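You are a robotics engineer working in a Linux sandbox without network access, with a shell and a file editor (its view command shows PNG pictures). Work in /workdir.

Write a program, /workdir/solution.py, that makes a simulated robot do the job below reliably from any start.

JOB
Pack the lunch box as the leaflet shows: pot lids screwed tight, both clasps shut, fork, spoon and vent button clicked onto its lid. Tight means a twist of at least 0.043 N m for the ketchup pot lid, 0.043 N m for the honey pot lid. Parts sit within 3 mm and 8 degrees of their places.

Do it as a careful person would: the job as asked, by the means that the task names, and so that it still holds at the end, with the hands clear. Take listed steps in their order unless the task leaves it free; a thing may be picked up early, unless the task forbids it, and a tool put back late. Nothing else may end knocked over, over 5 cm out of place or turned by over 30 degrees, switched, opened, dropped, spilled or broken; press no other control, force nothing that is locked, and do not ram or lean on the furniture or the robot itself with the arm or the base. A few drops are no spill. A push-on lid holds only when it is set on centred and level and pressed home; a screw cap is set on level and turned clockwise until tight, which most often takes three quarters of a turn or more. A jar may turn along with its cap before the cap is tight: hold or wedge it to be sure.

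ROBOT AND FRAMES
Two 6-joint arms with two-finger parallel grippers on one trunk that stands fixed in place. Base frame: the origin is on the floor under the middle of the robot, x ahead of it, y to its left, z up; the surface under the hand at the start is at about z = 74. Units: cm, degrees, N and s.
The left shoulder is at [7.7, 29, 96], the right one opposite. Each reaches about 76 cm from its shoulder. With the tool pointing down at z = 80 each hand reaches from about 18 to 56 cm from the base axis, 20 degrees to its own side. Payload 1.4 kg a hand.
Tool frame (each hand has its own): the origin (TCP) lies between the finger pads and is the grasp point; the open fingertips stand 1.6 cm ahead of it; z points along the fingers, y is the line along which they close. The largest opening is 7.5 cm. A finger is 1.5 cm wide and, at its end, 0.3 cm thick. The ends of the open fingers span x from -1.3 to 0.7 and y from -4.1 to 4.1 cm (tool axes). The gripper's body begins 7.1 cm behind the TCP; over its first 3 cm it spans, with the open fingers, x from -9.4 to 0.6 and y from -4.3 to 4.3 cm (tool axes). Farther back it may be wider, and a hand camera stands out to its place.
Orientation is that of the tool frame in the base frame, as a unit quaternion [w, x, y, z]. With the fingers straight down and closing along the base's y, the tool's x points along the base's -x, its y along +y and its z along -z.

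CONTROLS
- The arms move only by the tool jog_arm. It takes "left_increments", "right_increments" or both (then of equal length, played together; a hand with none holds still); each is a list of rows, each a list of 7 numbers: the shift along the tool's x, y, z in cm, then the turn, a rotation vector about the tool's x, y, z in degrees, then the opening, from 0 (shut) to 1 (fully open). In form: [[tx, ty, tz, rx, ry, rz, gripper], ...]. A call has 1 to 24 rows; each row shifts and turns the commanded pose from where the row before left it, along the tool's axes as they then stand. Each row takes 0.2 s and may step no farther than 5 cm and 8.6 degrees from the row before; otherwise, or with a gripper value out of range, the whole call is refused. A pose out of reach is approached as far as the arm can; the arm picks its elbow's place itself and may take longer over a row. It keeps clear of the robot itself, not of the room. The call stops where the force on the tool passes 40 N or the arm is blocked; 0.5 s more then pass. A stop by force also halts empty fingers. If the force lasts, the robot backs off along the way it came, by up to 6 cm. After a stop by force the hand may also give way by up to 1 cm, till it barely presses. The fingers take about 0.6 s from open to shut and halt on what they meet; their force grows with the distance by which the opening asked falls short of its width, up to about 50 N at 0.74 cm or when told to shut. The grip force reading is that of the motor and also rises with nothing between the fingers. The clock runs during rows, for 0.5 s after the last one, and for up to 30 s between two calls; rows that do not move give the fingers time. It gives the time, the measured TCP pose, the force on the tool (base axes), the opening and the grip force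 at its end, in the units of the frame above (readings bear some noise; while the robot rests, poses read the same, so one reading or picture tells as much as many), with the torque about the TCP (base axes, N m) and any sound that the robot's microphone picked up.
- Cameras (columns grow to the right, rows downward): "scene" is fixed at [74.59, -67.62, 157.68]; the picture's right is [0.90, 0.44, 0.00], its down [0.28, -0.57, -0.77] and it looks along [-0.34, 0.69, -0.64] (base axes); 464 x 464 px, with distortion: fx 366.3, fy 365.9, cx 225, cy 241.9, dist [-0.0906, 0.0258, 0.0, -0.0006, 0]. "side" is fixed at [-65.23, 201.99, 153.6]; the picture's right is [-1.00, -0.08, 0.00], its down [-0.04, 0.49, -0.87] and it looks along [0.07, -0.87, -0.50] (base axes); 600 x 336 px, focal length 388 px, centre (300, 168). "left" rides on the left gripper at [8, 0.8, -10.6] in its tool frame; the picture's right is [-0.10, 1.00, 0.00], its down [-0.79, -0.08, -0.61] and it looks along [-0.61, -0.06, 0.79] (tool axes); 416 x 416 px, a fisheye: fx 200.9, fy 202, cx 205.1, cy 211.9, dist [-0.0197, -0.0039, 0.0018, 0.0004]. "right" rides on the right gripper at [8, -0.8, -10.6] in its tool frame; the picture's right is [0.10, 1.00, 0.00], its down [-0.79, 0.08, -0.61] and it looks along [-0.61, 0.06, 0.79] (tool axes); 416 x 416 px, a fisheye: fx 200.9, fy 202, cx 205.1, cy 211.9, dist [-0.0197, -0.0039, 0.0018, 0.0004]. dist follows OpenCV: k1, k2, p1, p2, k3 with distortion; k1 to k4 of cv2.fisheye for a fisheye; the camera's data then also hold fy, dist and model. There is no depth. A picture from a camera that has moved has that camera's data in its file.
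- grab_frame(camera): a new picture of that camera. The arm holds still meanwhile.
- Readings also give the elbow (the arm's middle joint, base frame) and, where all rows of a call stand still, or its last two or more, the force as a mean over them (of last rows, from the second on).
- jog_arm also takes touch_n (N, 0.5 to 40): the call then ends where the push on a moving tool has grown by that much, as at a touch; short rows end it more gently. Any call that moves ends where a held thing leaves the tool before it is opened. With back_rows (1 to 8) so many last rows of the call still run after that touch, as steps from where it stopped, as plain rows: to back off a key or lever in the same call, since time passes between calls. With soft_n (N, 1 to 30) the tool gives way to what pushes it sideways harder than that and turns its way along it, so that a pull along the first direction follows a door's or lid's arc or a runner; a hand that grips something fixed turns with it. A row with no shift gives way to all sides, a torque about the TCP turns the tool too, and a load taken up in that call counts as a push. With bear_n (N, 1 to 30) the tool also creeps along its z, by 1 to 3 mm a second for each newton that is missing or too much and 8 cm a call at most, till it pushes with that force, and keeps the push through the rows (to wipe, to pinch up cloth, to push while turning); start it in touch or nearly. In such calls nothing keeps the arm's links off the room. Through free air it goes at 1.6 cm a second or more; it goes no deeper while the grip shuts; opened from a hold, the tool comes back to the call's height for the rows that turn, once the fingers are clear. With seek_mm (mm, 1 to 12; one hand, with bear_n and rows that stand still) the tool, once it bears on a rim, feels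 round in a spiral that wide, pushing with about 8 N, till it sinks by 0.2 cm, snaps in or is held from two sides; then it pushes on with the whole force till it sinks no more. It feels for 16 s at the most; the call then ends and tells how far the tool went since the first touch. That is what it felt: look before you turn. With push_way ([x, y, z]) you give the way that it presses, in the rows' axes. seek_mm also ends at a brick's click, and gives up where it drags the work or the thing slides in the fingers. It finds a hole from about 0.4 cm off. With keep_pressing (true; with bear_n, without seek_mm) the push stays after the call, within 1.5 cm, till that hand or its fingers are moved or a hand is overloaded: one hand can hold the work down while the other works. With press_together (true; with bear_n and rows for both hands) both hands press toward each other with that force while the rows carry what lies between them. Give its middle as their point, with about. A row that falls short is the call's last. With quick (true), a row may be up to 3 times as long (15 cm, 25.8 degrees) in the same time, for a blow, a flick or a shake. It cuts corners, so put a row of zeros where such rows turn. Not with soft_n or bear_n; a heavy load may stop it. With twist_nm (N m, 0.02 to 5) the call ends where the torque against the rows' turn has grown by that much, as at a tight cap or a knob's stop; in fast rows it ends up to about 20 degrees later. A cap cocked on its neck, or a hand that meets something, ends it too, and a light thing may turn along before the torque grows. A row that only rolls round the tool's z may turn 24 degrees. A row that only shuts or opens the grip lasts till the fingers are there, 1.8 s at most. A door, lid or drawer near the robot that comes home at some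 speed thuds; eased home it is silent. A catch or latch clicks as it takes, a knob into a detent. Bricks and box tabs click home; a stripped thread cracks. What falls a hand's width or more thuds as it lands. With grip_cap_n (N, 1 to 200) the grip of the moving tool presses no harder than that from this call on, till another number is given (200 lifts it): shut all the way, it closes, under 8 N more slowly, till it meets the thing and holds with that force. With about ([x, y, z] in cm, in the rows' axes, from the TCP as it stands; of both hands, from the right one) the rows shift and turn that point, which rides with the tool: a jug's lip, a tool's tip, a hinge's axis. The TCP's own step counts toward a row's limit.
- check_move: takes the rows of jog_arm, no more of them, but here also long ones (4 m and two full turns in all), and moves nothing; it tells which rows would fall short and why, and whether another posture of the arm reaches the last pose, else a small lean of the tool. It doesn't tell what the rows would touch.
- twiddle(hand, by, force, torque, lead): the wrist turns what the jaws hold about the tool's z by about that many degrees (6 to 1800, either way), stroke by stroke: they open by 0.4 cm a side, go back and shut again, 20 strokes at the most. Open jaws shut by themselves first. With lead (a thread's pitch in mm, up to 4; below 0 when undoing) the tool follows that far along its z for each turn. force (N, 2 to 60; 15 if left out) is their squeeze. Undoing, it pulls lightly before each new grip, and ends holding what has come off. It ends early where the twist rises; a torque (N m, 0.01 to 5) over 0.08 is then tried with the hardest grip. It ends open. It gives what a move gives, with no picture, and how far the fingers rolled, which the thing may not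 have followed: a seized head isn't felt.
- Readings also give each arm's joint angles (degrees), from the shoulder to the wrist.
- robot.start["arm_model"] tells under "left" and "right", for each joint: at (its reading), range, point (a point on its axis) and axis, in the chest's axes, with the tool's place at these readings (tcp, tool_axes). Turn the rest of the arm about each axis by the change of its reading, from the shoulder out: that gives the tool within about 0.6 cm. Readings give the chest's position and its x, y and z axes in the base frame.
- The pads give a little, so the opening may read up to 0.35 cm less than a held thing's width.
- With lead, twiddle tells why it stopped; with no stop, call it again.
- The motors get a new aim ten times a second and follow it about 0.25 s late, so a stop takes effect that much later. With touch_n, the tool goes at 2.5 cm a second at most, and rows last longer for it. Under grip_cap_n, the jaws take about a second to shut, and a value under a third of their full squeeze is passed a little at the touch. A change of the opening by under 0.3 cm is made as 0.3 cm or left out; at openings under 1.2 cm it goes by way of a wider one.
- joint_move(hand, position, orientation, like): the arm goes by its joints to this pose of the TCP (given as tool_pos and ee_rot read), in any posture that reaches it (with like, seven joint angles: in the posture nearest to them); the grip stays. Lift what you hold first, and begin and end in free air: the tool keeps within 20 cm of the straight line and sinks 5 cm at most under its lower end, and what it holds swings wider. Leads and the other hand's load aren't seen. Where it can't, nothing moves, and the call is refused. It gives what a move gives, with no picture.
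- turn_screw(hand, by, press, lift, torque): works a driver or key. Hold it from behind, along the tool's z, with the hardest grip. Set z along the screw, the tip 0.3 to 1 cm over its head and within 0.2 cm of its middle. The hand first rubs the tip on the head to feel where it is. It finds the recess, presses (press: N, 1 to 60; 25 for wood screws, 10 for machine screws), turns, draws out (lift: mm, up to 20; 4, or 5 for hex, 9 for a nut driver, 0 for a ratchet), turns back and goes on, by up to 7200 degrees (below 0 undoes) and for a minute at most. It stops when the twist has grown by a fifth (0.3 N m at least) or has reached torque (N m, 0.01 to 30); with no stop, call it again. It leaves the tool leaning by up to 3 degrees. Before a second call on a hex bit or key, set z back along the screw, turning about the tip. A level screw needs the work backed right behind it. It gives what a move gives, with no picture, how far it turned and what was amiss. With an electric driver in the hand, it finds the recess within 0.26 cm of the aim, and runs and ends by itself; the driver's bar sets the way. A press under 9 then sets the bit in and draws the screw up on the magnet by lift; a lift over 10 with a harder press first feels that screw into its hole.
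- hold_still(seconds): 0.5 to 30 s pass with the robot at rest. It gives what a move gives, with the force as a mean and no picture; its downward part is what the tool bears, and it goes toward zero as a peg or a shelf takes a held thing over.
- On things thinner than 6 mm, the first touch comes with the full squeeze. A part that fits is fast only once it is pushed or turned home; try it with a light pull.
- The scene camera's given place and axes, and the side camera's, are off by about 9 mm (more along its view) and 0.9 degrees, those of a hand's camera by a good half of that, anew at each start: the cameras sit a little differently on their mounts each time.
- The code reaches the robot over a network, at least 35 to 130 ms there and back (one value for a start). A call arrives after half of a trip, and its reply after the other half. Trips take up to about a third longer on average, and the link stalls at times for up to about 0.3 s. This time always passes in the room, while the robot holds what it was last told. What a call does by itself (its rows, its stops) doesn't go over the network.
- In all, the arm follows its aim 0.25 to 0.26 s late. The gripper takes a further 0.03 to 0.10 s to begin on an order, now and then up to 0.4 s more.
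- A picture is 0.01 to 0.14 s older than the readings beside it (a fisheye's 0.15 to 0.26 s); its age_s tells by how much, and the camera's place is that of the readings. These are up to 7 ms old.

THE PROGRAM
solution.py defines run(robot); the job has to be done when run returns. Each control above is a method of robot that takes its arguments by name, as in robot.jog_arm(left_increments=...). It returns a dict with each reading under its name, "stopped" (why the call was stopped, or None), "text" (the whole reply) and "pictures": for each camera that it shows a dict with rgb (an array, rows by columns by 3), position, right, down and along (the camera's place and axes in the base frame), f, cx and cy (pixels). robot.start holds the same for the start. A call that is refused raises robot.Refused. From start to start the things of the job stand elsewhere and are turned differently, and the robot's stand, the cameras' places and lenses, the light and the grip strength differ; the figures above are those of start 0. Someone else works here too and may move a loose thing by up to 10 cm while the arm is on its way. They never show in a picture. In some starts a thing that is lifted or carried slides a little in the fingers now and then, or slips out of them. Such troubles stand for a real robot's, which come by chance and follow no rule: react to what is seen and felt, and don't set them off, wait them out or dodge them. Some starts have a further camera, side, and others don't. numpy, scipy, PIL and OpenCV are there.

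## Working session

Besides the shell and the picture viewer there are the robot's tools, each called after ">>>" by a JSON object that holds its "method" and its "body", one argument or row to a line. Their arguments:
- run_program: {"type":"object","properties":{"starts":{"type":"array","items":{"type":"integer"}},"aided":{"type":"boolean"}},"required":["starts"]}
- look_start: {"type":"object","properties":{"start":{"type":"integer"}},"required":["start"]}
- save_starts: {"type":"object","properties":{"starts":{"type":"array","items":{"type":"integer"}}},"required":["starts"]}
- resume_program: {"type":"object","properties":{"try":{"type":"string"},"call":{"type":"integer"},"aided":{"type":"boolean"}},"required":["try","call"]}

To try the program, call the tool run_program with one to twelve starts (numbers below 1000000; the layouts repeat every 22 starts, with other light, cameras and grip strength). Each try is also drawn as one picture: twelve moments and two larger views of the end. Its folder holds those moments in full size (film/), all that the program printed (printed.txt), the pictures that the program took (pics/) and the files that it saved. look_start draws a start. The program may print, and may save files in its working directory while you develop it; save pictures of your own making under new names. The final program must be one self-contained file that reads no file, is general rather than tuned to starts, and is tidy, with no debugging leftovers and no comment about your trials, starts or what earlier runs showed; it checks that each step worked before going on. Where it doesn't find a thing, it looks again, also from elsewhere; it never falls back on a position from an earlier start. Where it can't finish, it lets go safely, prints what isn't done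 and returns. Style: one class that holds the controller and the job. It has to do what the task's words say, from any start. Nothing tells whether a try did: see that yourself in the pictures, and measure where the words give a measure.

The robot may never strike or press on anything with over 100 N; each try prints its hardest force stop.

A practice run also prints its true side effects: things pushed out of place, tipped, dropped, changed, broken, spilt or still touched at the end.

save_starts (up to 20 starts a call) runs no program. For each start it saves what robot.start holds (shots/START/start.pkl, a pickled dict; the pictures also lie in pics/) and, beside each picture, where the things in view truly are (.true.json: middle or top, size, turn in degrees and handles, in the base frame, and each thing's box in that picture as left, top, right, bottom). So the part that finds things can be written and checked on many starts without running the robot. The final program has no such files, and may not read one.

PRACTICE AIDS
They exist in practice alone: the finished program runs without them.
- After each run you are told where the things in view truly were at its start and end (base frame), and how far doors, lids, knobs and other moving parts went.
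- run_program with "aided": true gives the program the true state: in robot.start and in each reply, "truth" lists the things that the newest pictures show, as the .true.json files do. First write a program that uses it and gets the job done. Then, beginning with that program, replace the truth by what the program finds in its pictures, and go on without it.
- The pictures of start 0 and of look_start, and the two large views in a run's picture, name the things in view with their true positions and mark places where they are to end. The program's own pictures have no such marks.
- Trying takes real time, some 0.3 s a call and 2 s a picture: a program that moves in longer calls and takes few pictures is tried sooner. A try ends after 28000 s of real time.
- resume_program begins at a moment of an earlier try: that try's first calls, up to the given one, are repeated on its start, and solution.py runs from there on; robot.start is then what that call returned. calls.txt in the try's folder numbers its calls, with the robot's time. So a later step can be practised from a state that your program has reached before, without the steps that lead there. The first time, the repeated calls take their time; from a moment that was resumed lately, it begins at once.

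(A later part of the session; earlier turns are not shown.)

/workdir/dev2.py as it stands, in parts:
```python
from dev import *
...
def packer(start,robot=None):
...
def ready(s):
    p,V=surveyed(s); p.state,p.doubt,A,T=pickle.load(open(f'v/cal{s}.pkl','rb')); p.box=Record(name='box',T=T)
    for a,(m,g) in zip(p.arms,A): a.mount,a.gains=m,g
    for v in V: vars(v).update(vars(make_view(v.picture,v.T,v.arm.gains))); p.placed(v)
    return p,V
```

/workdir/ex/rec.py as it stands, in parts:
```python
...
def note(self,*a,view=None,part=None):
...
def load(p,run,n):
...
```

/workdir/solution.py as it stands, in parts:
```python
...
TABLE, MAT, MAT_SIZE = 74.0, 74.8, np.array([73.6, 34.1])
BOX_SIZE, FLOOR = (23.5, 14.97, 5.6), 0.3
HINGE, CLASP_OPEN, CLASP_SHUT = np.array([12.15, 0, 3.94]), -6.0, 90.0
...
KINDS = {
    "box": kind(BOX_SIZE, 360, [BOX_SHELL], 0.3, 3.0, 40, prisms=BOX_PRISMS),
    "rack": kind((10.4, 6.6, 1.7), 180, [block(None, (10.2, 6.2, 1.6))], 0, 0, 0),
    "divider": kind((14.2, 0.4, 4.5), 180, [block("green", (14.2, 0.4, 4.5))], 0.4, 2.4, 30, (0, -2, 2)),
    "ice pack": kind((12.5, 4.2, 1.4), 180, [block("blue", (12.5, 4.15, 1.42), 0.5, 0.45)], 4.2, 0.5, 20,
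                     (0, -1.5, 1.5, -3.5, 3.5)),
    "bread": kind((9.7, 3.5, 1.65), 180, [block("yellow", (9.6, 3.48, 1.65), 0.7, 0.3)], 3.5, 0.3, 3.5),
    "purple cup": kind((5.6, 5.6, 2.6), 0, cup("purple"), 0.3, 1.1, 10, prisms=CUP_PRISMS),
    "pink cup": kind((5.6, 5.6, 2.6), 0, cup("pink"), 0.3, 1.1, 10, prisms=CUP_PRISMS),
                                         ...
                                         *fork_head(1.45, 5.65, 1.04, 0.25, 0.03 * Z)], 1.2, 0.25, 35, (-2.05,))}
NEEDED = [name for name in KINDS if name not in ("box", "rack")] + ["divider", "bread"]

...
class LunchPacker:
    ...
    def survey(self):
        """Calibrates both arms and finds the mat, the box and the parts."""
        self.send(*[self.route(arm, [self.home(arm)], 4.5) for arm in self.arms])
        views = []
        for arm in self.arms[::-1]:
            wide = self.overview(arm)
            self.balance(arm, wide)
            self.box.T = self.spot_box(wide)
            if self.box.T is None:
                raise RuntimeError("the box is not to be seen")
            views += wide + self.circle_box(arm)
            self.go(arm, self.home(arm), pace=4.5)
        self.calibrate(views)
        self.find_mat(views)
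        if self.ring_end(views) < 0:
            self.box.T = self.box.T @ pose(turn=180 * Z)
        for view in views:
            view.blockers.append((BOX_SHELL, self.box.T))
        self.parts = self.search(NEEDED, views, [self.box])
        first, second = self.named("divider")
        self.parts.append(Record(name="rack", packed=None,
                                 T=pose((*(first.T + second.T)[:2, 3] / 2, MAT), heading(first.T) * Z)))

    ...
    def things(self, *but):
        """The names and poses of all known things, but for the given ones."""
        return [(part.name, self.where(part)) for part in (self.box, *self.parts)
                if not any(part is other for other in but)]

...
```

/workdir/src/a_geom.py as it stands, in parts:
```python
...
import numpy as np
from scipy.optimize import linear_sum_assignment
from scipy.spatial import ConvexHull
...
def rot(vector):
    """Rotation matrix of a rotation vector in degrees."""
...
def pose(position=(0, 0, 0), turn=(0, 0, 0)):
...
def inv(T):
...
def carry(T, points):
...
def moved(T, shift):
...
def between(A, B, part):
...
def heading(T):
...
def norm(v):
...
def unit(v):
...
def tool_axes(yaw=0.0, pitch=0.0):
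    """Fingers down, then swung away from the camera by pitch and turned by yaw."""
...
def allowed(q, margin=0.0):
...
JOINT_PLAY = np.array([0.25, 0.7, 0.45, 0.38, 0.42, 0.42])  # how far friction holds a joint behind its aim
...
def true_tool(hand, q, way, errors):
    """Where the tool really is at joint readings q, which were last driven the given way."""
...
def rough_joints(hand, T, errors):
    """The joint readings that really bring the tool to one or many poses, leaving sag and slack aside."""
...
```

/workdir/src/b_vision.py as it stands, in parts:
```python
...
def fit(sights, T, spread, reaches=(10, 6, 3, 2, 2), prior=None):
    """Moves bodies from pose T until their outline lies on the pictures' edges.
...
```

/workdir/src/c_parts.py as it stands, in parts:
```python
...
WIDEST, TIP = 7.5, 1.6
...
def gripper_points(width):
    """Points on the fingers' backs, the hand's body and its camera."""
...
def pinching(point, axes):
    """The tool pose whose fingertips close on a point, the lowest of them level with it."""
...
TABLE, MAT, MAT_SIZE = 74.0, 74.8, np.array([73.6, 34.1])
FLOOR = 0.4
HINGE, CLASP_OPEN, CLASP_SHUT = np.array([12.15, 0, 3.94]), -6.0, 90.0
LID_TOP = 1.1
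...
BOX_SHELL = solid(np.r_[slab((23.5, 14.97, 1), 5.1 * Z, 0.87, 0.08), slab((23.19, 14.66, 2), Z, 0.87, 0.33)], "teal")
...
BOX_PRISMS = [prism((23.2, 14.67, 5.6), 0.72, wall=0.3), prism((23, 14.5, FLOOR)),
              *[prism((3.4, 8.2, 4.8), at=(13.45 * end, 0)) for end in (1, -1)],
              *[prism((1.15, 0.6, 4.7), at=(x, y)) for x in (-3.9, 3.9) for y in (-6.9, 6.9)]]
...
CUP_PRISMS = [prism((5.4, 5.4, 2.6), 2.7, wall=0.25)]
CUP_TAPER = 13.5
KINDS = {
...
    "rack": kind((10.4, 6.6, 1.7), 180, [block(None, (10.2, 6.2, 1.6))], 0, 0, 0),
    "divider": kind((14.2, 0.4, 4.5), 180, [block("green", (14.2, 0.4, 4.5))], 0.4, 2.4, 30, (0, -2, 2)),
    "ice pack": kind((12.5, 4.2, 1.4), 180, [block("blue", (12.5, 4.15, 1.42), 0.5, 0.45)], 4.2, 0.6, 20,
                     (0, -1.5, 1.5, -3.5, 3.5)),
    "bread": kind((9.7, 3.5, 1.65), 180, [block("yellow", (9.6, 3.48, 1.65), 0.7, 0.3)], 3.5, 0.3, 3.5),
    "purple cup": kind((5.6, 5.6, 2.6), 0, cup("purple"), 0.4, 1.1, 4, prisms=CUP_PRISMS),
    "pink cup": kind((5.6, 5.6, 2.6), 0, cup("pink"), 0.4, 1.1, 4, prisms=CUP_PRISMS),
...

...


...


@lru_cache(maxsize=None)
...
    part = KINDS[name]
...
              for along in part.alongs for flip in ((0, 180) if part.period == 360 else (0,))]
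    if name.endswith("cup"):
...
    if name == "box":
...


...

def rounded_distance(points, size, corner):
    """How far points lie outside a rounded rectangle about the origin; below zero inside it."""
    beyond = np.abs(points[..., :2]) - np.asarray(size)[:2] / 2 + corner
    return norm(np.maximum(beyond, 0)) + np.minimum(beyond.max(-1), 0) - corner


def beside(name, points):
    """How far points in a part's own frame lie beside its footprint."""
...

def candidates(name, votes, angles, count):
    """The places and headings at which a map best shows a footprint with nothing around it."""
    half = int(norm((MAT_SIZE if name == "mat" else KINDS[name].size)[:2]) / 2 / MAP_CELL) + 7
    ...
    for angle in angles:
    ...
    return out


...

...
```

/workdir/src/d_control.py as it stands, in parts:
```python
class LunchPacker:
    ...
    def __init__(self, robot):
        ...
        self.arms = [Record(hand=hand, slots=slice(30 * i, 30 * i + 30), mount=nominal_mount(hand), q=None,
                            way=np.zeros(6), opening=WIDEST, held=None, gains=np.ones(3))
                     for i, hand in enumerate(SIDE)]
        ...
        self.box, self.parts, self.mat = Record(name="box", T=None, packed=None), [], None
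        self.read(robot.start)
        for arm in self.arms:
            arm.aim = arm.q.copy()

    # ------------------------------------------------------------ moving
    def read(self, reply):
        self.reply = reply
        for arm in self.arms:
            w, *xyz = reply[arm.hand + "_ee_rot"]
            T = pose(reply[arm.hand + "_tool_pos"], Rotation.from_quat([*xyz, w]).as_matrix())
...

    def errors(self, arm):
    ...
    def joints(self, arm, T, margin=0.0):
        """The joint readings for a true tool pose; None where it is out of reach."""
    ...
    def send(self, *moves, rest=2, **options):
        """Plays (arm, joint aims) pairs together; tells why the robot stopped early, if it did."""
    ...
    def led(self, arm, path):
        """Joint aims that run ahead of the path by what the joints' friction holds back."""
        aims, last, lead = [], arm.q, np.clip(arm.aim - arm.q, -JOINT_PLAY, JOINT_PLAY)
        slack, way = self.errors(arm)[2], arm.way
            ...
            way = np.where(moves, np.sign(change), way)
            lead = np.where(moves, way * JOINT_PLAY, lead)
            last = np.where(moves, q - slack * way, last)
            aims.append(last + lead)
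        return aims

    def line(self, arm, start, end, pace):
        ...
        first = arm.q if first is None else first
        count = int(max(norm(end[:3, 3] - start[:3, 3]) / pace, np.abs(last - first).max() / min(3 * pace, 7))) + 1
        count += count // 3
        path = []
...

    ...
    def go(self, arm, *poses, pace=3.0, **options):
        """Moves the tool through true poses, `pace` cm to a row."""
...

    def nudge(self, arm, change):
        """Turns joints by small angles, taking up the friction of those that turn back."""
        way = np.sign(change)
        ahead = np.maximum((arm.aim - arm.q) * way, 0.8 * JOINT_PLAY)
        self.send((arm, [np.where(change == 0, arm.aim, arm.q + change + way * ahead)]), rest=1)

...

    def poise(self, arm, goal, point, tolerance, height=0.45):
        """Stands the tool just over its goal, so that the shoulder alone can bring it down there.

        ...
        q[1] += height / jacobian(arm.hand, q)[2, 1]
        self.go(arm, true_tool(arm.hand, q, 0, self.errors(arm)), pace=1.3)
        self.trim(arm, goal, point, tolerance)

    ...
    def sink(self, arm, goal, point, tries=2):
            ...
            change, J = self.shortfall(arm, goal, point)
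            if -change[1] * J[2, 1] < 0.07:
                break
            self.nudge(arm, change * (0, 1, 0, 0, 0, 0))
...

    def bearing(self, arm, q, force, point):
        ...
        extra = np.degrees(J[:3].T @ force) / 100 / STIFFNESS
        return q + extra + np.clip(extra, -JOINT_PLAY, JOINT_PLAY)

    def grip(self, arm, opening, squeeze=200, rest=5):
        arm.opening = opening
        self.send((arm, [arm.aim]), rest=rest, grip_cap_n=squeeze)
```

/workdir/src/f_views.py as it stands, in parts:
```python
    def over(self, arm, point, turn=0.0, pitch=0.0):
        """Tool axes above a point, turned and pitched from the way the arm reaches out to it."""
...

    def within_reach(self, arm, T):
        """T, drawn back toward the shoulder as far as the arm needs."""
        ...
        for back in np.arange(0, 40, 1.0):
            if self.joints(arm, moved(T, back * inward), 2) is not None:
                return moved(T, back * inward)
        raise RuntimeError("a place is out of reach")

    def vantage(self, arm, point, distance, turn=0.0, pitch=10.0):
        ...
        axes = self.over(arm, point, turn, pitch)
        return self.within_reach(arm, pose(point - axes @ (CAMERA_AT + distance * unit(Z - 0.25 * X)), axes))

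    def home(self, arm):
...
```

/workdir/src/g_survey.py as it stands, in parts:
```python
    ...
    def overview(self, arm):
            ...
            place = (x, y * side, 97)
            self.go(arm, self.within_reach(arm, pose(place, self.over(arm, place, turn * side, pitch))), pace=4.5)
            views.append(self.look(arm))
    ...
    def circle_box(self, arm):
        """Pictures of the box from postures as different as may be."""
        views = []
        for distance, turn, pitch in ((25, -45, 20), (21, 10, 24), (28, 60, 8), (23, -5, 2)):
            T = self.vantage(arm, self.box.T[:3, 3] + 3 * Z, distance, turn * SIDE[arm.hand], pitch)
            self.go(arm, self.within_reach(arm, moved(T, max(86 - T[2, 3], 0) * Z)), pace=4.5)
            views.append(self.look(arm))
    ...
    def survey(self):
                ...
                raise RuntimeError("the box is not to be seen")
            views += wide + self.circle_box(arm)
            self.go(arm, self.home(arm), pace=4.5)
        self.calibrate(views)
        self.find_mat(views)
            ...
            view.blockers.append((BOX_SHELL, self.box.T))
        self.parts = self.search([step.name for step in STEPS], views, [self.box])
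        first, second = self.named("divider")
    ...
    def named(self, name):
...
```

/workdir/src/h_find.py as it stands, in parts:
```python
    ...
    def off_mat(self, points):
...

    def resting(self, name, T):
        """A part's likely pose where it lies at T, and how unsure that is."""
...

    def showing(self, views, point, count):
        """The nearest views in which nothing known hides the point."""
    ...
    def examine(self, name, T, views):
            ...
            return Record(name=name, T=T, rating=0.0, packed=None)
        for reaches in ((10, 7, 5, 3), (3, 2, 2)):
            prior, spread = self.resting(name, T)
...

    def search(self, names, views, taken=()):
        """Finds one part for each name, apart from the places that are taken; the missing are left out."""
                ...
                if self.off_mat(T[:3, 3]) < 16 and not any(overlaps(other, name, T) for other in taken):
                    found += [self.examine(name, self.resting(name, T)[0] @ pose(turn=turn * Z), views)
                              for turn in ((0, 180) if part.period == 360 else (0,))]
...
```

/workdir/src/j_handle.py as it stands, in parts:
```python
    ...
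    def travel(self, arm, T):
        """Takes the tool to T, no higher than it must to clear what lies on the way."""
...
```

```bash
cd /workdir
python3 - <<'E'
s=open('src/c_parts.py').read()
s=s.replace("BOX_SIZE, FLOOR = (23.5, 14.97, 5.6), 0.3","BOX_SIZE, FLOOR = (23.5, 14.97, 5.6), 0.4")
s=s.replace('''0.5, 0.45)], 4.2, 0.5, 20,''','''0.5, 0.45)], 4.2, 0.6, 20,''')
s=s.replace('0.3, 1.1, 10, prisms=CUP_PRISMS','0.4, 1.1, 4, prisms=CUP_PRISMS')
s=s.replace('''"box": kind(BOX_SIZE, 360, [BOX_SHELL], 0.3, 3.0, 40, prisms=BOX_PRISMS),''','''"box": kind((29.5, 15.0, 5.6), 360, [BOX_SHELL], 0.7, 3.2, 30, (0, -7.8, 7.8), BOX_PRISMS),''')
s=s.replace("BOX_SIZE, FLOOR = (23.5, 14.97, 5.6), 0.4","FLOOR = 0.4")
a=s.index('NEEDED = '); b=s.index('def rounded_distance')
s=s[:a]+'''

def step(name, at, turn=0, drop=0.0, care=1.0):
    """A step of the leaflet: the part's place in the box, and how far over it the fingers have to let go."""
    return Record(name=name, place=pose(at, turn * Z), drop=drop, care=care)


LID_FOOT = 5.0
STEPS = [step("divider", (-3.9, 0, FLOOR), 90, care=2), step("divider", (3.9, 0, FLOOR), 90, care=2),
         step("ice pack", (-7.8, 0, FLOOR), 90, drop=0.5),
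         step("bread", (-7.8, 0, FLOOR + 1.42), 90), step("bread", (-7.8, 0, FLOOR + 3.07), 90),
         step("purple cup", (0, -3.6, FLOOR)), step("pink cup", (0, 3.6, FLOOR)),
         step("cheese", (0, -3.6, FLOOR + 0.2), drop=0.3), step("tomato", (0, 3.6, FLOOR + 0.2), drop=0.1),
         step("honey pot", (7.8, -3.6, FLOOR), care=1.5), step("ketchup pot", (7.8, 3.6, FLOOR), care=1.5),
         step("honey pot lid", (7.8, -3.6, FLOOR + 2.8), care=2), step("ketchup pot lid", (7.8, 3.6, FLOOR + 2.8), care=2),
         step("box lid", (0, 0, LID_FOOT), care=2),
         step("vent button", (-8.03, 0, LID_FOOT + LID_TOP), care=2),
         step("spoon", (0.05, -4.425, LID_FOOT + LID_TOP), care=2),
         step("fork", (0.05, 4.425, LID_FOOT + LID_TOP), care=2)]
TURN_STEP = 15


@lru_cache(maxsize=None)
def holds(name):
    """The ways to hold a kind: grips (tool poses in the part's frame) with their awkwardness, the turns
    that leave the part looking the same, and the tool pose for each grip under each turn."""
    part = KINDS[name]
    frames = [(pose((along, 0, 0), flip * Z), abs(along - part.alongs[0]) / 2)
              for along in part.alongs for flip in ((0, 180) if part.period == 360 else (0,))]
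    if name.endswith("cup"):
        frames = [(pose((0, side * 2.12, 0), -side * CUP_TAPER * X), 0) for side in (1, -1)]
    if name == "box":
        frames = [(moved(T, side * 7.33 * Y), cost) for T, cost in frames for side in (1, -1)]
    grips, costs = zip(*[(T @ pinching(part.tips * Z, tool_axes(0, pitch)), cost + (pitch / 20) ** 2)
                         for T, cost in frames for pitch in range(0, 36, 7)])
    turns = np.array([pose(turn=angle * Z) for angle in range(0, 360, part.period or TURN_STEP)])
    return Record(grips=grips, costs=np.array(costs), turns=turns, tools=turns @ np.array(grips)[:, None])


def footprint(name):
    """Points that, each widened by the kind's corner, cover its footprint."""
    half = KINDS[name].size[:2] / 2 - KINDS[name].corner
    return np.array([(x, y, 0) for x in np.linspace(-half[0], half[0], int(half[0] + 1.9))
                     for y in np.linspace(-half[1], half[1], int(half[1] + 1.9))])


def carry_all(poses, points):
    return points @ np.swapaxes(poses[..., :3, :3], -1, -2) + poses[..., None, :3, 3]


'''+s[b:]
s+='''

def spacing(name, poses, things):
    """How far a kind's footprint stays from all the things, at one or many poses."""
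    points = carry_all(poses, footprint(name))
    return np.min([beside(other, carry(inv(T), points)).min(-1) for other, T in things], 0) - KINDS[name].corner
'''
open('src/c_parts.py','w').write(s)
s=open('src/g_survey.py').read()
s=s.replace("self.search(NEEDED,","self.search([step.name for step in STEPS],")
open('src/g_survey.py','w').write(s)
E
sed -i 's/^from dev import \*/from dev import *\nNEEDED=[s.name for s in STEPS]/' dev2.py
cat > src/i_plan.py <<'E'
    # ------------------------------------------------------------ planning

    def where(self, part):
        return part.T if part.packed is None else self.box.T @ part.packed

    def things(self, *but):
        """The names and poses of all known things, but for the given ones."""
        return [(part.name, self.where(part)) for part in (self.box, *self.parts)
                if not any(part is other for other in but)]

    def room(self, name, T, things):
        """For each hold of a part at T, how far the hand stays beside all that is as high as it is."""
        points = carry_all(T @ holds(name).tools, gripper_points(round(KINDS[name].width + 0.2, 1)))
        room = np.where((points[..., 0] < 18) & (points[..., 2] < 92), -1.0, 1.5)
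        low = points[..., 2] < MAT + 8.2
        points, least = points[low], room[low]
        depth = np.where(self.off_mat(points) < 0.2, MAT, TABLE) - points[:, 2]
        least[depth > -0.05] = 0.15
        least[(depth > 0.6) | (points[:, 2] < TABLE)] = -1
        for other, place in things:
            if beside(other, carry(inv(place), T[:3, 3])) < 14 + KINDS[name].size[0] / 3:
                local = carry(inv(place), points)
                for item in KINDS[other].prisms:
                    under = local[:, 2] < item.size[2] + 0.1
                    away = rounded_distance(local[under] - item.at, item.size, item.corner)
                    least[under] = np.minimum(least[under], np.abs(away) - item.wall / 2 if item.wall else away)
        room[low] = least
        return room.min(-1)

    def effort(self, name, poses, room=1.5):
        """How awkward each hold of a part at one or many poses is for each arm; infinite if it cannot be.

        The axes of the result are those of the poses, then arm, grip and turn.
        """
        tools, costs = poses[..., None, None, :, :] @ holds(name).tools, []
        for arm in self.arms:
            low, high = (rough_joints(arm.hand, tools + np.outer((0, 0, lift, 0), (0, 0, 0, 1)), self.errors(arm))
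                         for lift in (0, 5))
            cost = (np.maximum(62 - high[..., 2], 0) / 20) ** 2 + (np.maximum(np.abs(low[..., 5]) - 70, 0) / 40) ** 2 \
                + (low[..., 5] / 200) ** 2 + 0.25 / (np.maximum(room, 0) + 0.05) - 0.16 + holds(name).costs[:, None] / 2
            costs.append(np.where(allowed(low, 4) & allowed(high, 4) & (np.asarray(room) > 0.1), cost, np.inf))
        return np.stack(costs, -3)

    def seating(self, step, boxes, room):
        """The effort of putting a step's part in its place, for one or many poses of the box."""
        effort = step.care * self.effort(step.name, boxes @ moved(step.place, step.drop * Z), room)
        if step.name.endswith("pot lid"):  # the hand needs play to turn it clockwise
            return np.max([np.roll(effort, k, -1) for k in range(4)], 0)
        return effort

    def seat_room(self, step):
        packed = [(other.name, self.box.T @ other.place) for other in STEPS[:[id(s) for s in STEPS].index(id(step))]]
        return self.room(step.name, self.box.T @ moved(step.place, step.drop * Z), [("box", self.box.T)] + packed)

    def plan(self, part, putting):
        """The easiest way for one arm to take a part and put it down, given the effort of the latter."""
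        room = self.room(part.name, self.where(part), self.things(part))
        taking = self.effort(part.name, self.where(part), room)
        costs = taking.min(-1) + putting.min(-1)
        arm, grip = np.unravel_index(np.argmin(costs), costs.shape)
        take, put = np.argmin(taking[arm, grip]), np.argmin(putting[arm, grip])
        return Record(cost=costs[arm, grip], arm=self.arms[arm], grip=grip, take=take, put=put, room=room[grip, take])

    def spot(self, part, step, box, keep_clear=()):
        """A free place on the mat where a part can be set down and from which it can go into the box."""
        name, kind = part.name, KINDS[part.name]
        things = self.things(part) + list(keep_clear)
        taking = self.effort(name, self.where(part), self.room(name, self.where(part), self.things(part))).min(-1)
        seating = self.seating(step, box, self.seat_room(step)).min(-1)
        poses = self.mat @ np.array([pose((x, y, 0), turn * Z) for x in np.arange(-35, 36, 1.5)
                                     for y in np.arange(-15, 16, 1.5) for turn in range(0, kind.period or 1, 30)])
        poses[:, 2, 3] = MAT
        poses = poses[self.off_mat(carry_all(poses, footprint(name))).max(-1) < -0.8]
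        space = np.minimum(spacing(name, poses, things), 4)
        poses, space = poses[space > 1.0], space[space > 1.0]
        if not len(poses):
            return Record(cost=np.inf)

        def cost(effort):
            return (taking + effort.min(-1)).min((-2, -1)) + (seating + effort.min(-1)).min((-2, -1))
        costs = np.concatenate([cost(self.effort(name, batch)) for batch in np.array_split(poses, len(poses) // 100 + 1)])
        costs = costs + 3 / space ** 2
        best = Record(cost=np.inf)
        for k in np.argsort(costs)[:12]:
            if costs[k] < best.cost:
                effort = self.effort(name, poses[k], self.room(name, poses[k], things))
                if cost(effort) + 3 / space[k] ** 2 < best.cost:
                    best = Record(cost=cost(effort) + 3 / space[k] ** 2, T=poses[k], effort=effort)
        return best

    def sweep(self, goal):
        return [("box", between(self.box.T, goal, part)) for part in np.linspace(0, 1, 6)]

    def in_the_way(self, part, goals):
        """Whether a part is in the box's way to each of the goals."""
        shares = np.linspace(0, 1, 5)[:, None, None, None]
        poses = shares * goals + (1 - shares) * self.box.T
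        space = spacing("box", poses, [(part.name, part.T)])
        return (space.min(0) < np.minimum(space[0] - 0.3, 1.0)) | (space[-1] < np.minimum(space[0] - 0.3, 1.8))

    def workplace(self):
        """Where the box is best packed: in easy reach, with few parts to be moved aside or handed over."""
        square = 90 * np.sign(heading(self.box.T))
        goals = np.array([pose((x, y, MAT), (square + turn) * Z) for x in np.arange(40, 53, 1.5)
                          for y in np.arange(-12, 13, 2) for turn in (-24, -12, 0, 12, 24)])
        goals = goals[self.off_mat(carry_all(goals, footprint("box") * (0.8, 1, 1))).max(-1) < -1.2]
        for part in self.named("rack") + self.named("divider"):
            goals = goals[~self.in_the_way(part, goals)]
        goals = np.concatenate([goals, [self.box.T]])
        costs = sum(PARKING * (3 if part.name == "box lid" else 1) * self.in_the_way(part, goals) for part in self.parts)
        taking = self.effort("box", self.box.T, self.room("box", self.box.T, self.things(self.box))).min(-1)
        costs = costs + np.r_[(taking + self.effort("box", goals[:-1]).min(-1)).min((1, 2)) / 2 + PARKING, 0]
        waiting = list(self.parts)
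        for step in STEPS:
            part = waiting.pop([part.name for part in waiting].index(step.name))
            taking = self.effort(part.name, part.T, self.room(part.name, part.T, self.things(part))).min(-1)
            room = self.seat_room(step)
            seating = np.concatenate([self.seating(step, batch, room).min(-1) for batch in np.array_split(goals, 6)])
            handed = min(taking.min(), 20) + seating.min((1, 2)) + HANDING_OVER * (3 if part.name == "box lid" else 1)
            costs = costs + np.minimum(np.minimum((taking + seating).min((1, 2)), handed), 100)
        self.note("workplace", costs.min(), costs[-1])
        return goals[np.argmin(costs)]
E
python3 - <<'E'
s=open('/workdir/src/c_parts.py').read()
s=s.replace("TURN_STEP = 15\n","TURN_STEP = 15\nPARKING, HANDING_OVER = 1.5, 3.0  # what one more move of a part costs in planning\n")
open('/workdir/src/c_parts.py','w').write(s)
E
cat > t_p2.py <<'E'
from dev2 import *
import dev
def state(s):
    p=packer(pickle.load(open(f'shots/{s}/start.pkl','rb'))); vars(p).update(pickle.load(open(f'v/st{s}.pkl','rb'))); type(p).note=lambda *a,**k:None; return p
if __name__=='__main__':
 for s in map(int,sys.argv[1:]):
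    p=state(s); t=time.time(); B=p.workplace(); t1=time.time()-t; o=[]
    blk=[k for k in p.parts if p.in_the_way(k,B[None])[0]]
    for k in blk:
        st=next(x for x in STEPS if x.name==k.name); sp=p.spot(k,st,B,p.sweep(B)); o.append('park %s %.1f'%(k.name,sp.cost))
        if sp.cost<np.inf: k.T=sp.T
    pl=p.plan(p.box,p.effort('box',B,p.room('box',B,p.things(p.box)))); o.append('box %s%.1f'%(pl.arm.hand[0],pl.cost)); b0=p.box.T; p.box.T=B; o.append('|')
    for st in STEPS:
        se=p.seating(st,B,p.seat_room(st)); k,pl=min([(k,p.plan(k,se)) for k in p.named(st.name) if k.packed is None],key=lambda x:x[1].cost); e=''
        if pl.cost>2*se.min()+3 or pl.cost==np.inf:
            sp=p.spot(k,st,B)
            if sp.cost+2<pl.cost: e='(%.0f>S%.0f)'%(pl.cost,sp.cost); k.T=sp.T; pl=p.plan(k,se)
        o.append('%s%s%s%.0f'%(''.join(w[:2 if i==0 else 1] for i,w in enumerate(st.name.split())),e,pl.arm.hand[0].upper(),pl.cost)); k.packed=st.place
    print(s,'%.0f,%.0f>%.0f,%.0f,%.0f'%(*b0[:2,3],*B[:2,3],heading(B)),' '.join(o),'t%.0f/%.0f'%(t1,time.time()-t))
E
(python3 t_p2.py 0 1 2 3 4 5 6 7 8 9 10 > /tmp/a.txt 2>&1 &) ; python3 t_p2.py 11 12 13 14 15 16 17 18 19 20 21; sleep 8; cat /tmp/a.txt
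```

```text
11 55,-4>40,-4,-90 park pink cup 0.6 park honey pot 2.1 park ketchup pot 2.3 park vent button 0.9 park fork 3.1 box r0.6 | diR1 diR1 icpR4 brR1 brR1 pucR0 picR0 chR1 toR1 hopR1 kepR1 hoplL3 keplR4 bolL1 vebL0 sp(inf>S1)L0 foL2 t3/5
12 50,-5>40,-2,-66 park vent button 2.3 park spoon 0.6 park fork 1.9 box r0.2 | diR0 diR0 icpR1 brR0 brR0 pucR0 picL0 chLinf toR1 hopLinf kepLinf hoplL4 keplR2 bolL1 vebL0 spR0 foL1 t2/4
13 52,1>40,2,-78 park tomato 1.0 park ketchup pot 1.4 park spoon 0.4 park fork 0.9 box l0.6 | diR1 diR0 icpR2 br(inf>S3)R1 brLinf pucR2 picR0 chL1 toL1 hopL1 kepR1 hoplL2 keplLinf bolL0 vebLinf spL0 foL0 t1/4
14 55,3>43,0,-66 park tomato 1.6 park spoon 0.9 park fork 1.7 box l0.9 | diR1 diR1 icpR3 brR1 brR1 pucL0 picL0 chL3 toR1 hopR0 kepL3 hoplL4 keplR3 bolL1 vebL0 spR0 foL1 t2/3
15 55,-4>40,2,-90 park pink cup 0.4 park honey pot 0.8 park ketchup pot lid 3.5 park vent button 0.7 park spoon 1.8 park fork 2.2 box r0.8 | diR1 diR1 icp(inf>S7)R3 brR2 brR3 pucL0 picR0 chL1 toR1 hopR0 kepL2 hoplL2 keplL3 bolL1 vebL0 spR0 foL0 t2/5
16 53,-9>40,-6,-102 park pink cup 0.4 park ketchup pot 1.1 park vent button 0.9 park spoon 4.5 park fork 8.4 box r0.1 | diR0 diR0 icpR1 brR0 brR0 pucR0 picR0 chR1 toR1 hopR0 kepR1 hoplL3 keplR3 bolL2 vebL0 spR1 foL4 t3/5
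17 55,0>42,-6,114 park pink cup 0.5 park cheese 1.0 park honey pot 0.7 park vent button 0.5 park spoon 2.8 park fork 3.7 box l1.5 | diR1 diR1 icpLinf brR0 brR0 pucR0 picR0 chR1 toR1 hopL0 kepR0 hoplL2 keplL2 bolL2 vebR0 spR1 foR2 t2/4
18 54,3>40,-4,-114 park purple cup 1.3 park pink cup 0.7 park tomato 1.3 park ketchup pot 1.4 park spoon 1.3 park fork 2.5 box l0.8 | diR0 diR0 icpR2 brR1 brR1 pucR0 picL0 chR1 toR1 hopL1 kepR1 hoplL2 keplL4 bolL2 vebL1 spL0 foR1 t2/4
19 55,9>40,4,-90 park purple cup 1.1 park pink cup 0.8 park tomato 1.5 park ketchup pot 1.8 park spoon 1.0 park fork 3.1 box l0.3 | diR2 diR2 icpR5 brR2 brR2 pucR1 picR0 chL1 toR1 hopL1 kepL1 hoplL2 keplL3 bolL0 vebL0 spL0 foL0 t1/3
20 54,1>42,0,-66 park pink cup 0.4 park ketchup pot 1.3 park spoon 0.8 park fork 8.0 box l0.6 | diR1 diR1 icpR4 brR1 brR1 pucL0 picL0 chR2 toR1 hopR1 kepR1 hoplL3 keplR2 bolL1 vebL0 spR0 fo(6>S1)L1 t2/4
21 50,0>40,0,90 park cheese 1.1 park spoon 1.8 park fork 0.8 box l0.2 | diR0 diR1 icpR1 brR0 brLinf pucL3 picR1 chL1 toR1 hopL1 kepR1 hoplL2 keplL2 bolL1 vebL2 spR1 foL0 t1/3
0 51,2>40,2,-66 park pink cup 0.4 park tomato 1.0 park spoon 0.4 park fork 1.5 box l0.1 | diR1 diR1 icpR2 brR1 brR1 pucL0 picL0 chL1 toL1 hopL1 kepL2 hoplL2 keplLinf bolL0 vebL0 spR0 foL0 t1/4
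1 55,-9>40,-8,-90 park cheese 1.1 park honey pot 1.0 park ketchup pot 1.5 park spoon 3.9 park fork 3.7 box r0.3 | diR1 diR1 icp(inf>S5)R2 brR0 brR0 pucR0 picR0 chR1 toR1 hopR0 kepR1 hoplR4 keplR2 bolL2 vebL2 spL1 foL3 t3/5
2 59,-15>43,-12,-90 park pink cup 0.5 park honey pot 1.1 park spoon 3.1 park fork 3.5 box r0.5 | diR2 diR2 icp(inf>S8)R2 brR0 brR0 pucR0 picR0 chR1 toR1 hopR0 kepR3 hopl(inf>S3)R3 keplR3 bol(inf>S8)L5 vebR4 spR0 foR1 t2/5
3 49,-8>40,-6,-78 park spoon 0.9 park fork 1.4 box r0.2 | diR0 diR0 icpR5 brR0 brLinf pucR0 picR0 chLinf toR1 hopR0 kepR1 hoplR3 kepl(6>S3)R2 bolL1 vebL0 spR0 foR0 t2/4
4 53,3>40,0,-78 park tomato 1.1 park ketchup pot 2.0 park honey pot lid 2.0 park spoon 1.9 park fork 2.1 box l0.3 | diR1 diR1 icpR2 brR1 brLinf pucR0 picR1 chL1 toR1 hopR1 kepL2 hoplR2 keplL4 bolL1 vebL0 spL0 foL1 t2/3
5 54,-16>40,0,66 park cheese 1.4 park ketchup pot 1.0 park box lid inf park spoon 1.7 park fork 4.0 box r0.1 | diR0 diR1 icpR1 brR0 brR0 pucR0 picR0 chR1 toR1 hopL1 kepL0 hoplL2 keplL2 bolL4 vebR0 spR0 foR0 t2/5
6 54,-4>40,2,-78 park honey pot 1.1 park ketchup pot 0.9 park spoon 1.2 park fork 0.7 box r0.6 | diR1 diR1 icpR3 brR1 brR2 pucR1 picL0 chR1 toR1 hopL1 kepR1 hoplL2 keplL3 bolL1 vebL0 spR0 foL0 t2/3
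7 55,-7>42,-8,114 park cheese 1.0 park honey pot 0.8 park spoon 2.3 park fork 2.9 box r0.6 | diR1 diR1 icpR3 brR0 brR0 pucR0 picR0 chR1 toR1 hopL0 kepL1 hoplL2 keplL2 bolLinf vebR1 spR1 foR2 t3/5
8 55,-13>42,-2,-78 park honey pot 0.7 park ketchup pot 3.6 park spoon 2.4 park fork 4.0 box r0.2 | diR1 diR1 icp(inf>S4)R2 brR1 brR1 pucR0 picR0 chL1 toR1 hopR0 kepR1 hoplL3 keplL7 bolL1 vebL0 spR0 foL1 t2/4
9 52,-10>42,-6,114 park cheese 1.0 park vent button 0.9 park spoon 1.2 park fork 1.5 box r0.2 | diR0 diR0 icpR1 brR0 brLinf pucR0 picR0 chR1 toR1 hopLinf kepR0 hoplL2 keplL2 bolL3 vebR0 spR1 foR1 t2/4
10 55,-6>40,-4,-90 park cheese 1.0 park vent button 0.6 park spoon 0.8 park fork 2.0 box r0.3 | diR1 diR1 icpR2 brR1 brR1 pucR0 picR0 chR1 toR1 hopL2 kepR1 hoplL3 keplR5 bolL1 vebL0 spR0 foR1 t2/4
```

```bash
cd /workdir && python3 - <<'E'
s=open('src/a_geom.py').read()
s=s.replace("from scipy.optimize import linear_sum_assignment","from scipy.optimize import linear_sum_assignment, linprog")
open('src/a_geom.py','w').write(s)

s=open('src/d_control.py').read()
s=s.replace('''way=np.zeros(6), opening=WIDEST, held=None, gains=np.ones(3))''','''way=np.zeros(6), play=JOINT_PLAY.copy(), moves=0, opening=WIDEST, held=None,
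                            gains=np.ones(3), home=True)''')
s=s.replace('''        self.read(robot.start)
''','''        self.clicks = 0
        self.read(robot.start)
''')
s=s.replace('''        self.reply = reply
''','''        self.reply = reply
        self.clicks += reply["text"].lower().count("click")
''')
s=s.replace('''                    arm.aim = arm.q.copy()
                return self.reply["stopped"]''','''                    arm.aim, arm.moves = arm.q.copy(), 0
                return self.reply["stopped"]''')
s=s.replace("np.clip(arm.aim - arm.q, -JOINT_PLAY, JOINT_PLAY)","np.clip(arm.aim - arm.q, -arm.play, arm.play)").replace("way * JOINT_PLAY, lead)","way * arm.play, lead)")
s=s.replace('''            aims.append(last + lead)
        return aims''','''            aims.append(last + lead)
        arm.expected = last
        return aims''')
s=s.replace('''        count = int(max(norm(end[:3, 3] - start[:3, 3]) / pace, np.abs(last - first).max() / min(3 * pace, 7))) + 1
''','''        speeds = np.full(6, min(3 * pace, 7))
        speeds[2] = min(speeds[2], 0.13 * (min(first[2], last[2]) - 12))  # a straight elbow is hard to steer
        count = int(max(norm(end[:3, 3] - start[:3, 3]) / pace, np.abs((last - first) / speeds).max())) + 1
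''')
s=s.replace('''    def nudge(self, arm, change):''','''    def glide(self, arm, *poses, pace=4.5):
        """Moves through free air, and learns from where the arm comes to rest how it trails its command."""
        start = arm.q.copy()
        if self.go(arm, *poses, pace=pace, rest=2 if self.joints(arm, poses[-1])[2] > 50 else 4):
            if self.go(arm, *poses[-2:], pace=1.5):
                raise LookupError("something is in the hand's way")
        miss = np.clip(arm.q - arm.expected, -1.5, 1.5)
        arm.moves += 1
        arm.aim = arm.aim + miss / min(arm.moves, 6)
        if arm.moves > 3:
            far = np.abs(arm.q - start) > 3
            arm.play = np.clip(arm.play - 0.1 * miss * arm.way * far, 0.5 * JOINT_PLAY, 1.8 * JOINT_PLAY)

    def nudge(self, arm, change):''')
s=s.replace("0.8 * JOINT_PLAY)\n        self.send","0.8 * arm.play)\n        self.send").replace("np.clip(extra, -JOINT_PLAY, JOINT_PLAY)","np.clip(extra, -arm.play, arm.play)")
s=s.replace('''        self.go(arm, true_tool(arm.hand, q, 0, self.errors(arm)), pace=1.3)
''','''        self.go(arm, *by, true_tool(arm.hand, q, 0, self.errors(arm)), pace=1.3, rest=1)
''').replace("def poise(self, arm, goal, point, tolerance, height=0.45):","def poise(self, arm, goal, point, tolerance, height=0.45, by=()):")
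s=s.replace('''            if -change[1] * J[2, 1] < 0.07:
                break''','''            if -0.2 < -change[1] * J[2, 1] < 0.07:
                break''')
s=s.replace('''    def grip(self, arm, opening, squeeze=200, rest=5):
        arm.opening = opening
        self.send(''','''    def grip(self, arm, opening, squeeze=200, rest=2):
        arm.opening = opening
        return self.send(''')
open('src/d_control.py','w').write(s)

s=open('src/f_views.py').read()
s=s.replace('''    def within_reach(self, arm, T):''','''    def within_reach(self, arm, T, elbow=26):''')
s=s.replace('''            if self.joints(arm, moved(T, back * inward), 2) is not None:
''','''            q = self.joints(arm, moved(T, back * inward), 2)
            if q is not None and q[2] > elbow:
''')
s=s.replace("unit(Z - 0.25 * X)), axes))","unit(Z - 0.25 * X)), axes), 45)")
s+='''
    def retire(self, arm):
        if not arm.home:
            self.travel(arm, self.home(arm))
            arm.home = True

    def use(self, arm):
        """Clears the table of the other arm."""
        self.retire(self.arms[arm is self.arms[0]])
        arm.home = False
'''
open('src/f_views.py','w').write(s)

s=open('src/g_survey.py').read()
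s=s.replace("self.go(arm, self.within_reach(arm, pose(place, self.over(arm, place, turn * side, pitch))), pace=4.5)","self.glide(arm, self.within_reach(arm, pose(place, self.over(arm, place, turn * side, pitch)), 45))")
s=s.replace("self.go(arm, self.within_reach(arm, moved(T, max(86 - T[2, 3], 0) * Z)), pace=4.5)","self.glide(arm, self.within_reach(arm, moved(T, max(86 - T[2, 3], 0) * Z), 45))")
s=s.replace('''        views = []
        for arm in self.arms[::-1]:''','''        views, spots = [], []
        for arm in self.arms[::-1]:''')
s=s.replace('''            views += wide + self.circle_box(arm)
            self.go(arm, self.home(arm), pace=4.5)
''','''            spots.append(self.box.T[:3, 3])
            views += wide + self.circle_box(arm)
            self.glide(arm, self.home(arm))
        self.box.T = pose(np.mean(spots, 0), self.box.T[:3, :3])
''')
open('src/g_survey.py','w').write(s)

s=open('src/h_find.py').read()
a=s.index('    def resting'); b=s.index('    def showing')
s=s[:a]+'''    def rests(self, name, T):
        """The poses in which a part may lie at T, flat or leaning on the mat's edge, and how unsure each is."""
        level = pose((*T[:2, 3], 0), heading(T) * Z)
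        if name == "divider":
            return [(moved(level, (MAT + 0.5) * Z), np.array([1, 1, 0.15, 0.5, 0.5, 8]))]
        points, planes = carry(level, sole(name)), []
        outside = self.off_mat(points)
        rows = np.c_[np.ones(len(points)), (points - level[:3, 3])[:, :2]]
        for edge in (0, 0.8, -0.8):
            ground = np.where(outside < edge, MAT, TABLE)
            plane = ground[0] * X if np.ptp(ground) == 0 else linprog(X, -rows, -ground, bounds=(None, None)).x
            if all(norm((plane - other) * (1, 8, 8)) > 0.5 for other in planes):
                planes.append(plane)
        return [(pose((*T[:2, 3], z), rot(np.degrees([dy, -dx, 0])) @ level[:3, :3]),
                 np.array([1, 1, 0.2, 5, 5, 8] if np.hypot(dx, dy) > 0.01 else [1, 1, 0.1, 0.5, 0.5, 8]))
                for z, dx, dy in planes if np.hypot(dx, dy) < 0.7] or [(moved(level, MAT * Z), np.array([1, 1, 0.4, 5, 5, 8]))]

    def fit_lying(self, name, T, views, reaches):
        """Fits a part that lies near T, in whichever way of resting suits the pictures best."""
        sights = [(view, KINDS[name].bodies) for view in views]
        prior, spread = self.rests(name, T)[0]
        T = fit(sights, T, spread + (0, 0, 0.1, 0, 0, 0), reaches, prior).T
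        found = max((fit(sights, prior, spread, (5, 3, 2, 2)) for prior, spread in self.rests(name, T)), key=rating)
        found.T[2, 3] += max(TABLE - carry(found.T, sole(name))[:, 2].min(), 0)
        return found

'''+s[b:]
a=s.index('        for reaches in ((10, 7, 5, 3), (3, 2, 2)):'); b=s.index('    def search')
s=s[:a]+'''        T = self.fit_lying(name, T, views, (10, 7, 5, 3)).T
        ratings = [rating(fit([(view, bodies)], T, (0.12, 0.12, 0.05, 0.5, 0.5, 0.5), (3, 2))) for view in views]
        afloat = max(min(abs(T[2, 3] - prior[2, 3]) for prior, _ in self.rests(name, T)) - 0.2, 0)
        return Record(name=name, T=T, rating=np.mean(ratings) / (1 + (afloat / 0.7) ** 2), packed=None)

'''+s[b:]
s=s.replace("self.resting(name, T)[0] @","self.rests(name, T)[0][0] @")
open('src/h_find.py','w').write(s)
s=open('src/b_vision.py').read()
s+='''

def rating(found):
    return found.support * (1.2 - 0.6 * min(found.miss, 1))
'''
open('src/b_vision.py','w').write(s)
s=open('src/c_parts.py').read()
s=s.replace('''def candidates(''','''@lru_cache(maxsize=None)
def sole(name):
    """Points of the face that a kind stands on."""
    grid = np.mgrid[-12:12.1:0.25, -8:8.1:0.25, :1].reshape(3, -1).T
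    inside = -beside(name, grid) - {"purple cup": 0.6, "pink cup": 0.6, "tomato": 0.9}.get(name, 0.1)
    return grid[(inside >= 0) & (inside < 0.3) | (inside >= 0) & (grid % 1 == 0).all(1)]


def candidates(''')
open('src/c_parts.py','w').write(s)
s=open('dev2.py').read()
s=s.replace("p.state,p.doubt,A,T=pickle","p.state,p.doubt,A,T=pickle")
open('dev2.py','w').write(s)
E
(python3 t_s9.py 0 1 2 3 4 5 6 7 8 9 10 > /tmp/a.txt 2>&1 &) ; time python3 t_s9.py 11 12 13 14 15 16 17 18 19 20 21; sleep 8; cat /tmp/a.txt
```

```text
11  
12  
13 divider 0.59/divider 0.58 ERR[-2.8 -0.   0. ] y0 t1/0 
14  
15  
16  
17 bread 0.81/cheese 0.51 ERR[ 0.3 -0.4 -0.2] y-1 t10/21 
True
18 vent button 0.42/vent button 0.24 
19 vent button 0.61/vent button 0.52 
20 vent button 0.55/vent button 0.47 
21 bread 0.48/cheese 0.65 ERR[-0.1 -0.2  0.2] y-0 t26/16 
0 honey pot 0.82/honey pot lid 0.73 
1 vent button 0.51/vent button 0.42 
2  
3  
4 cheese 0.62/ 0.00 ERR[-2.7 31.8 -0.2] y0 t0/0; ketchup pot 0.84/ketchup pot lid 0.76; honey pot lid 0.30/cheese 0.89 ERR[  2.4 -32.3   0.2] y0 t0/15 
5  
6  
7  
8 vent button 0.50/bread 0.36 
9  
10  
real	2m57.091s
user	2m55.013s
sys	0m0.729s
```

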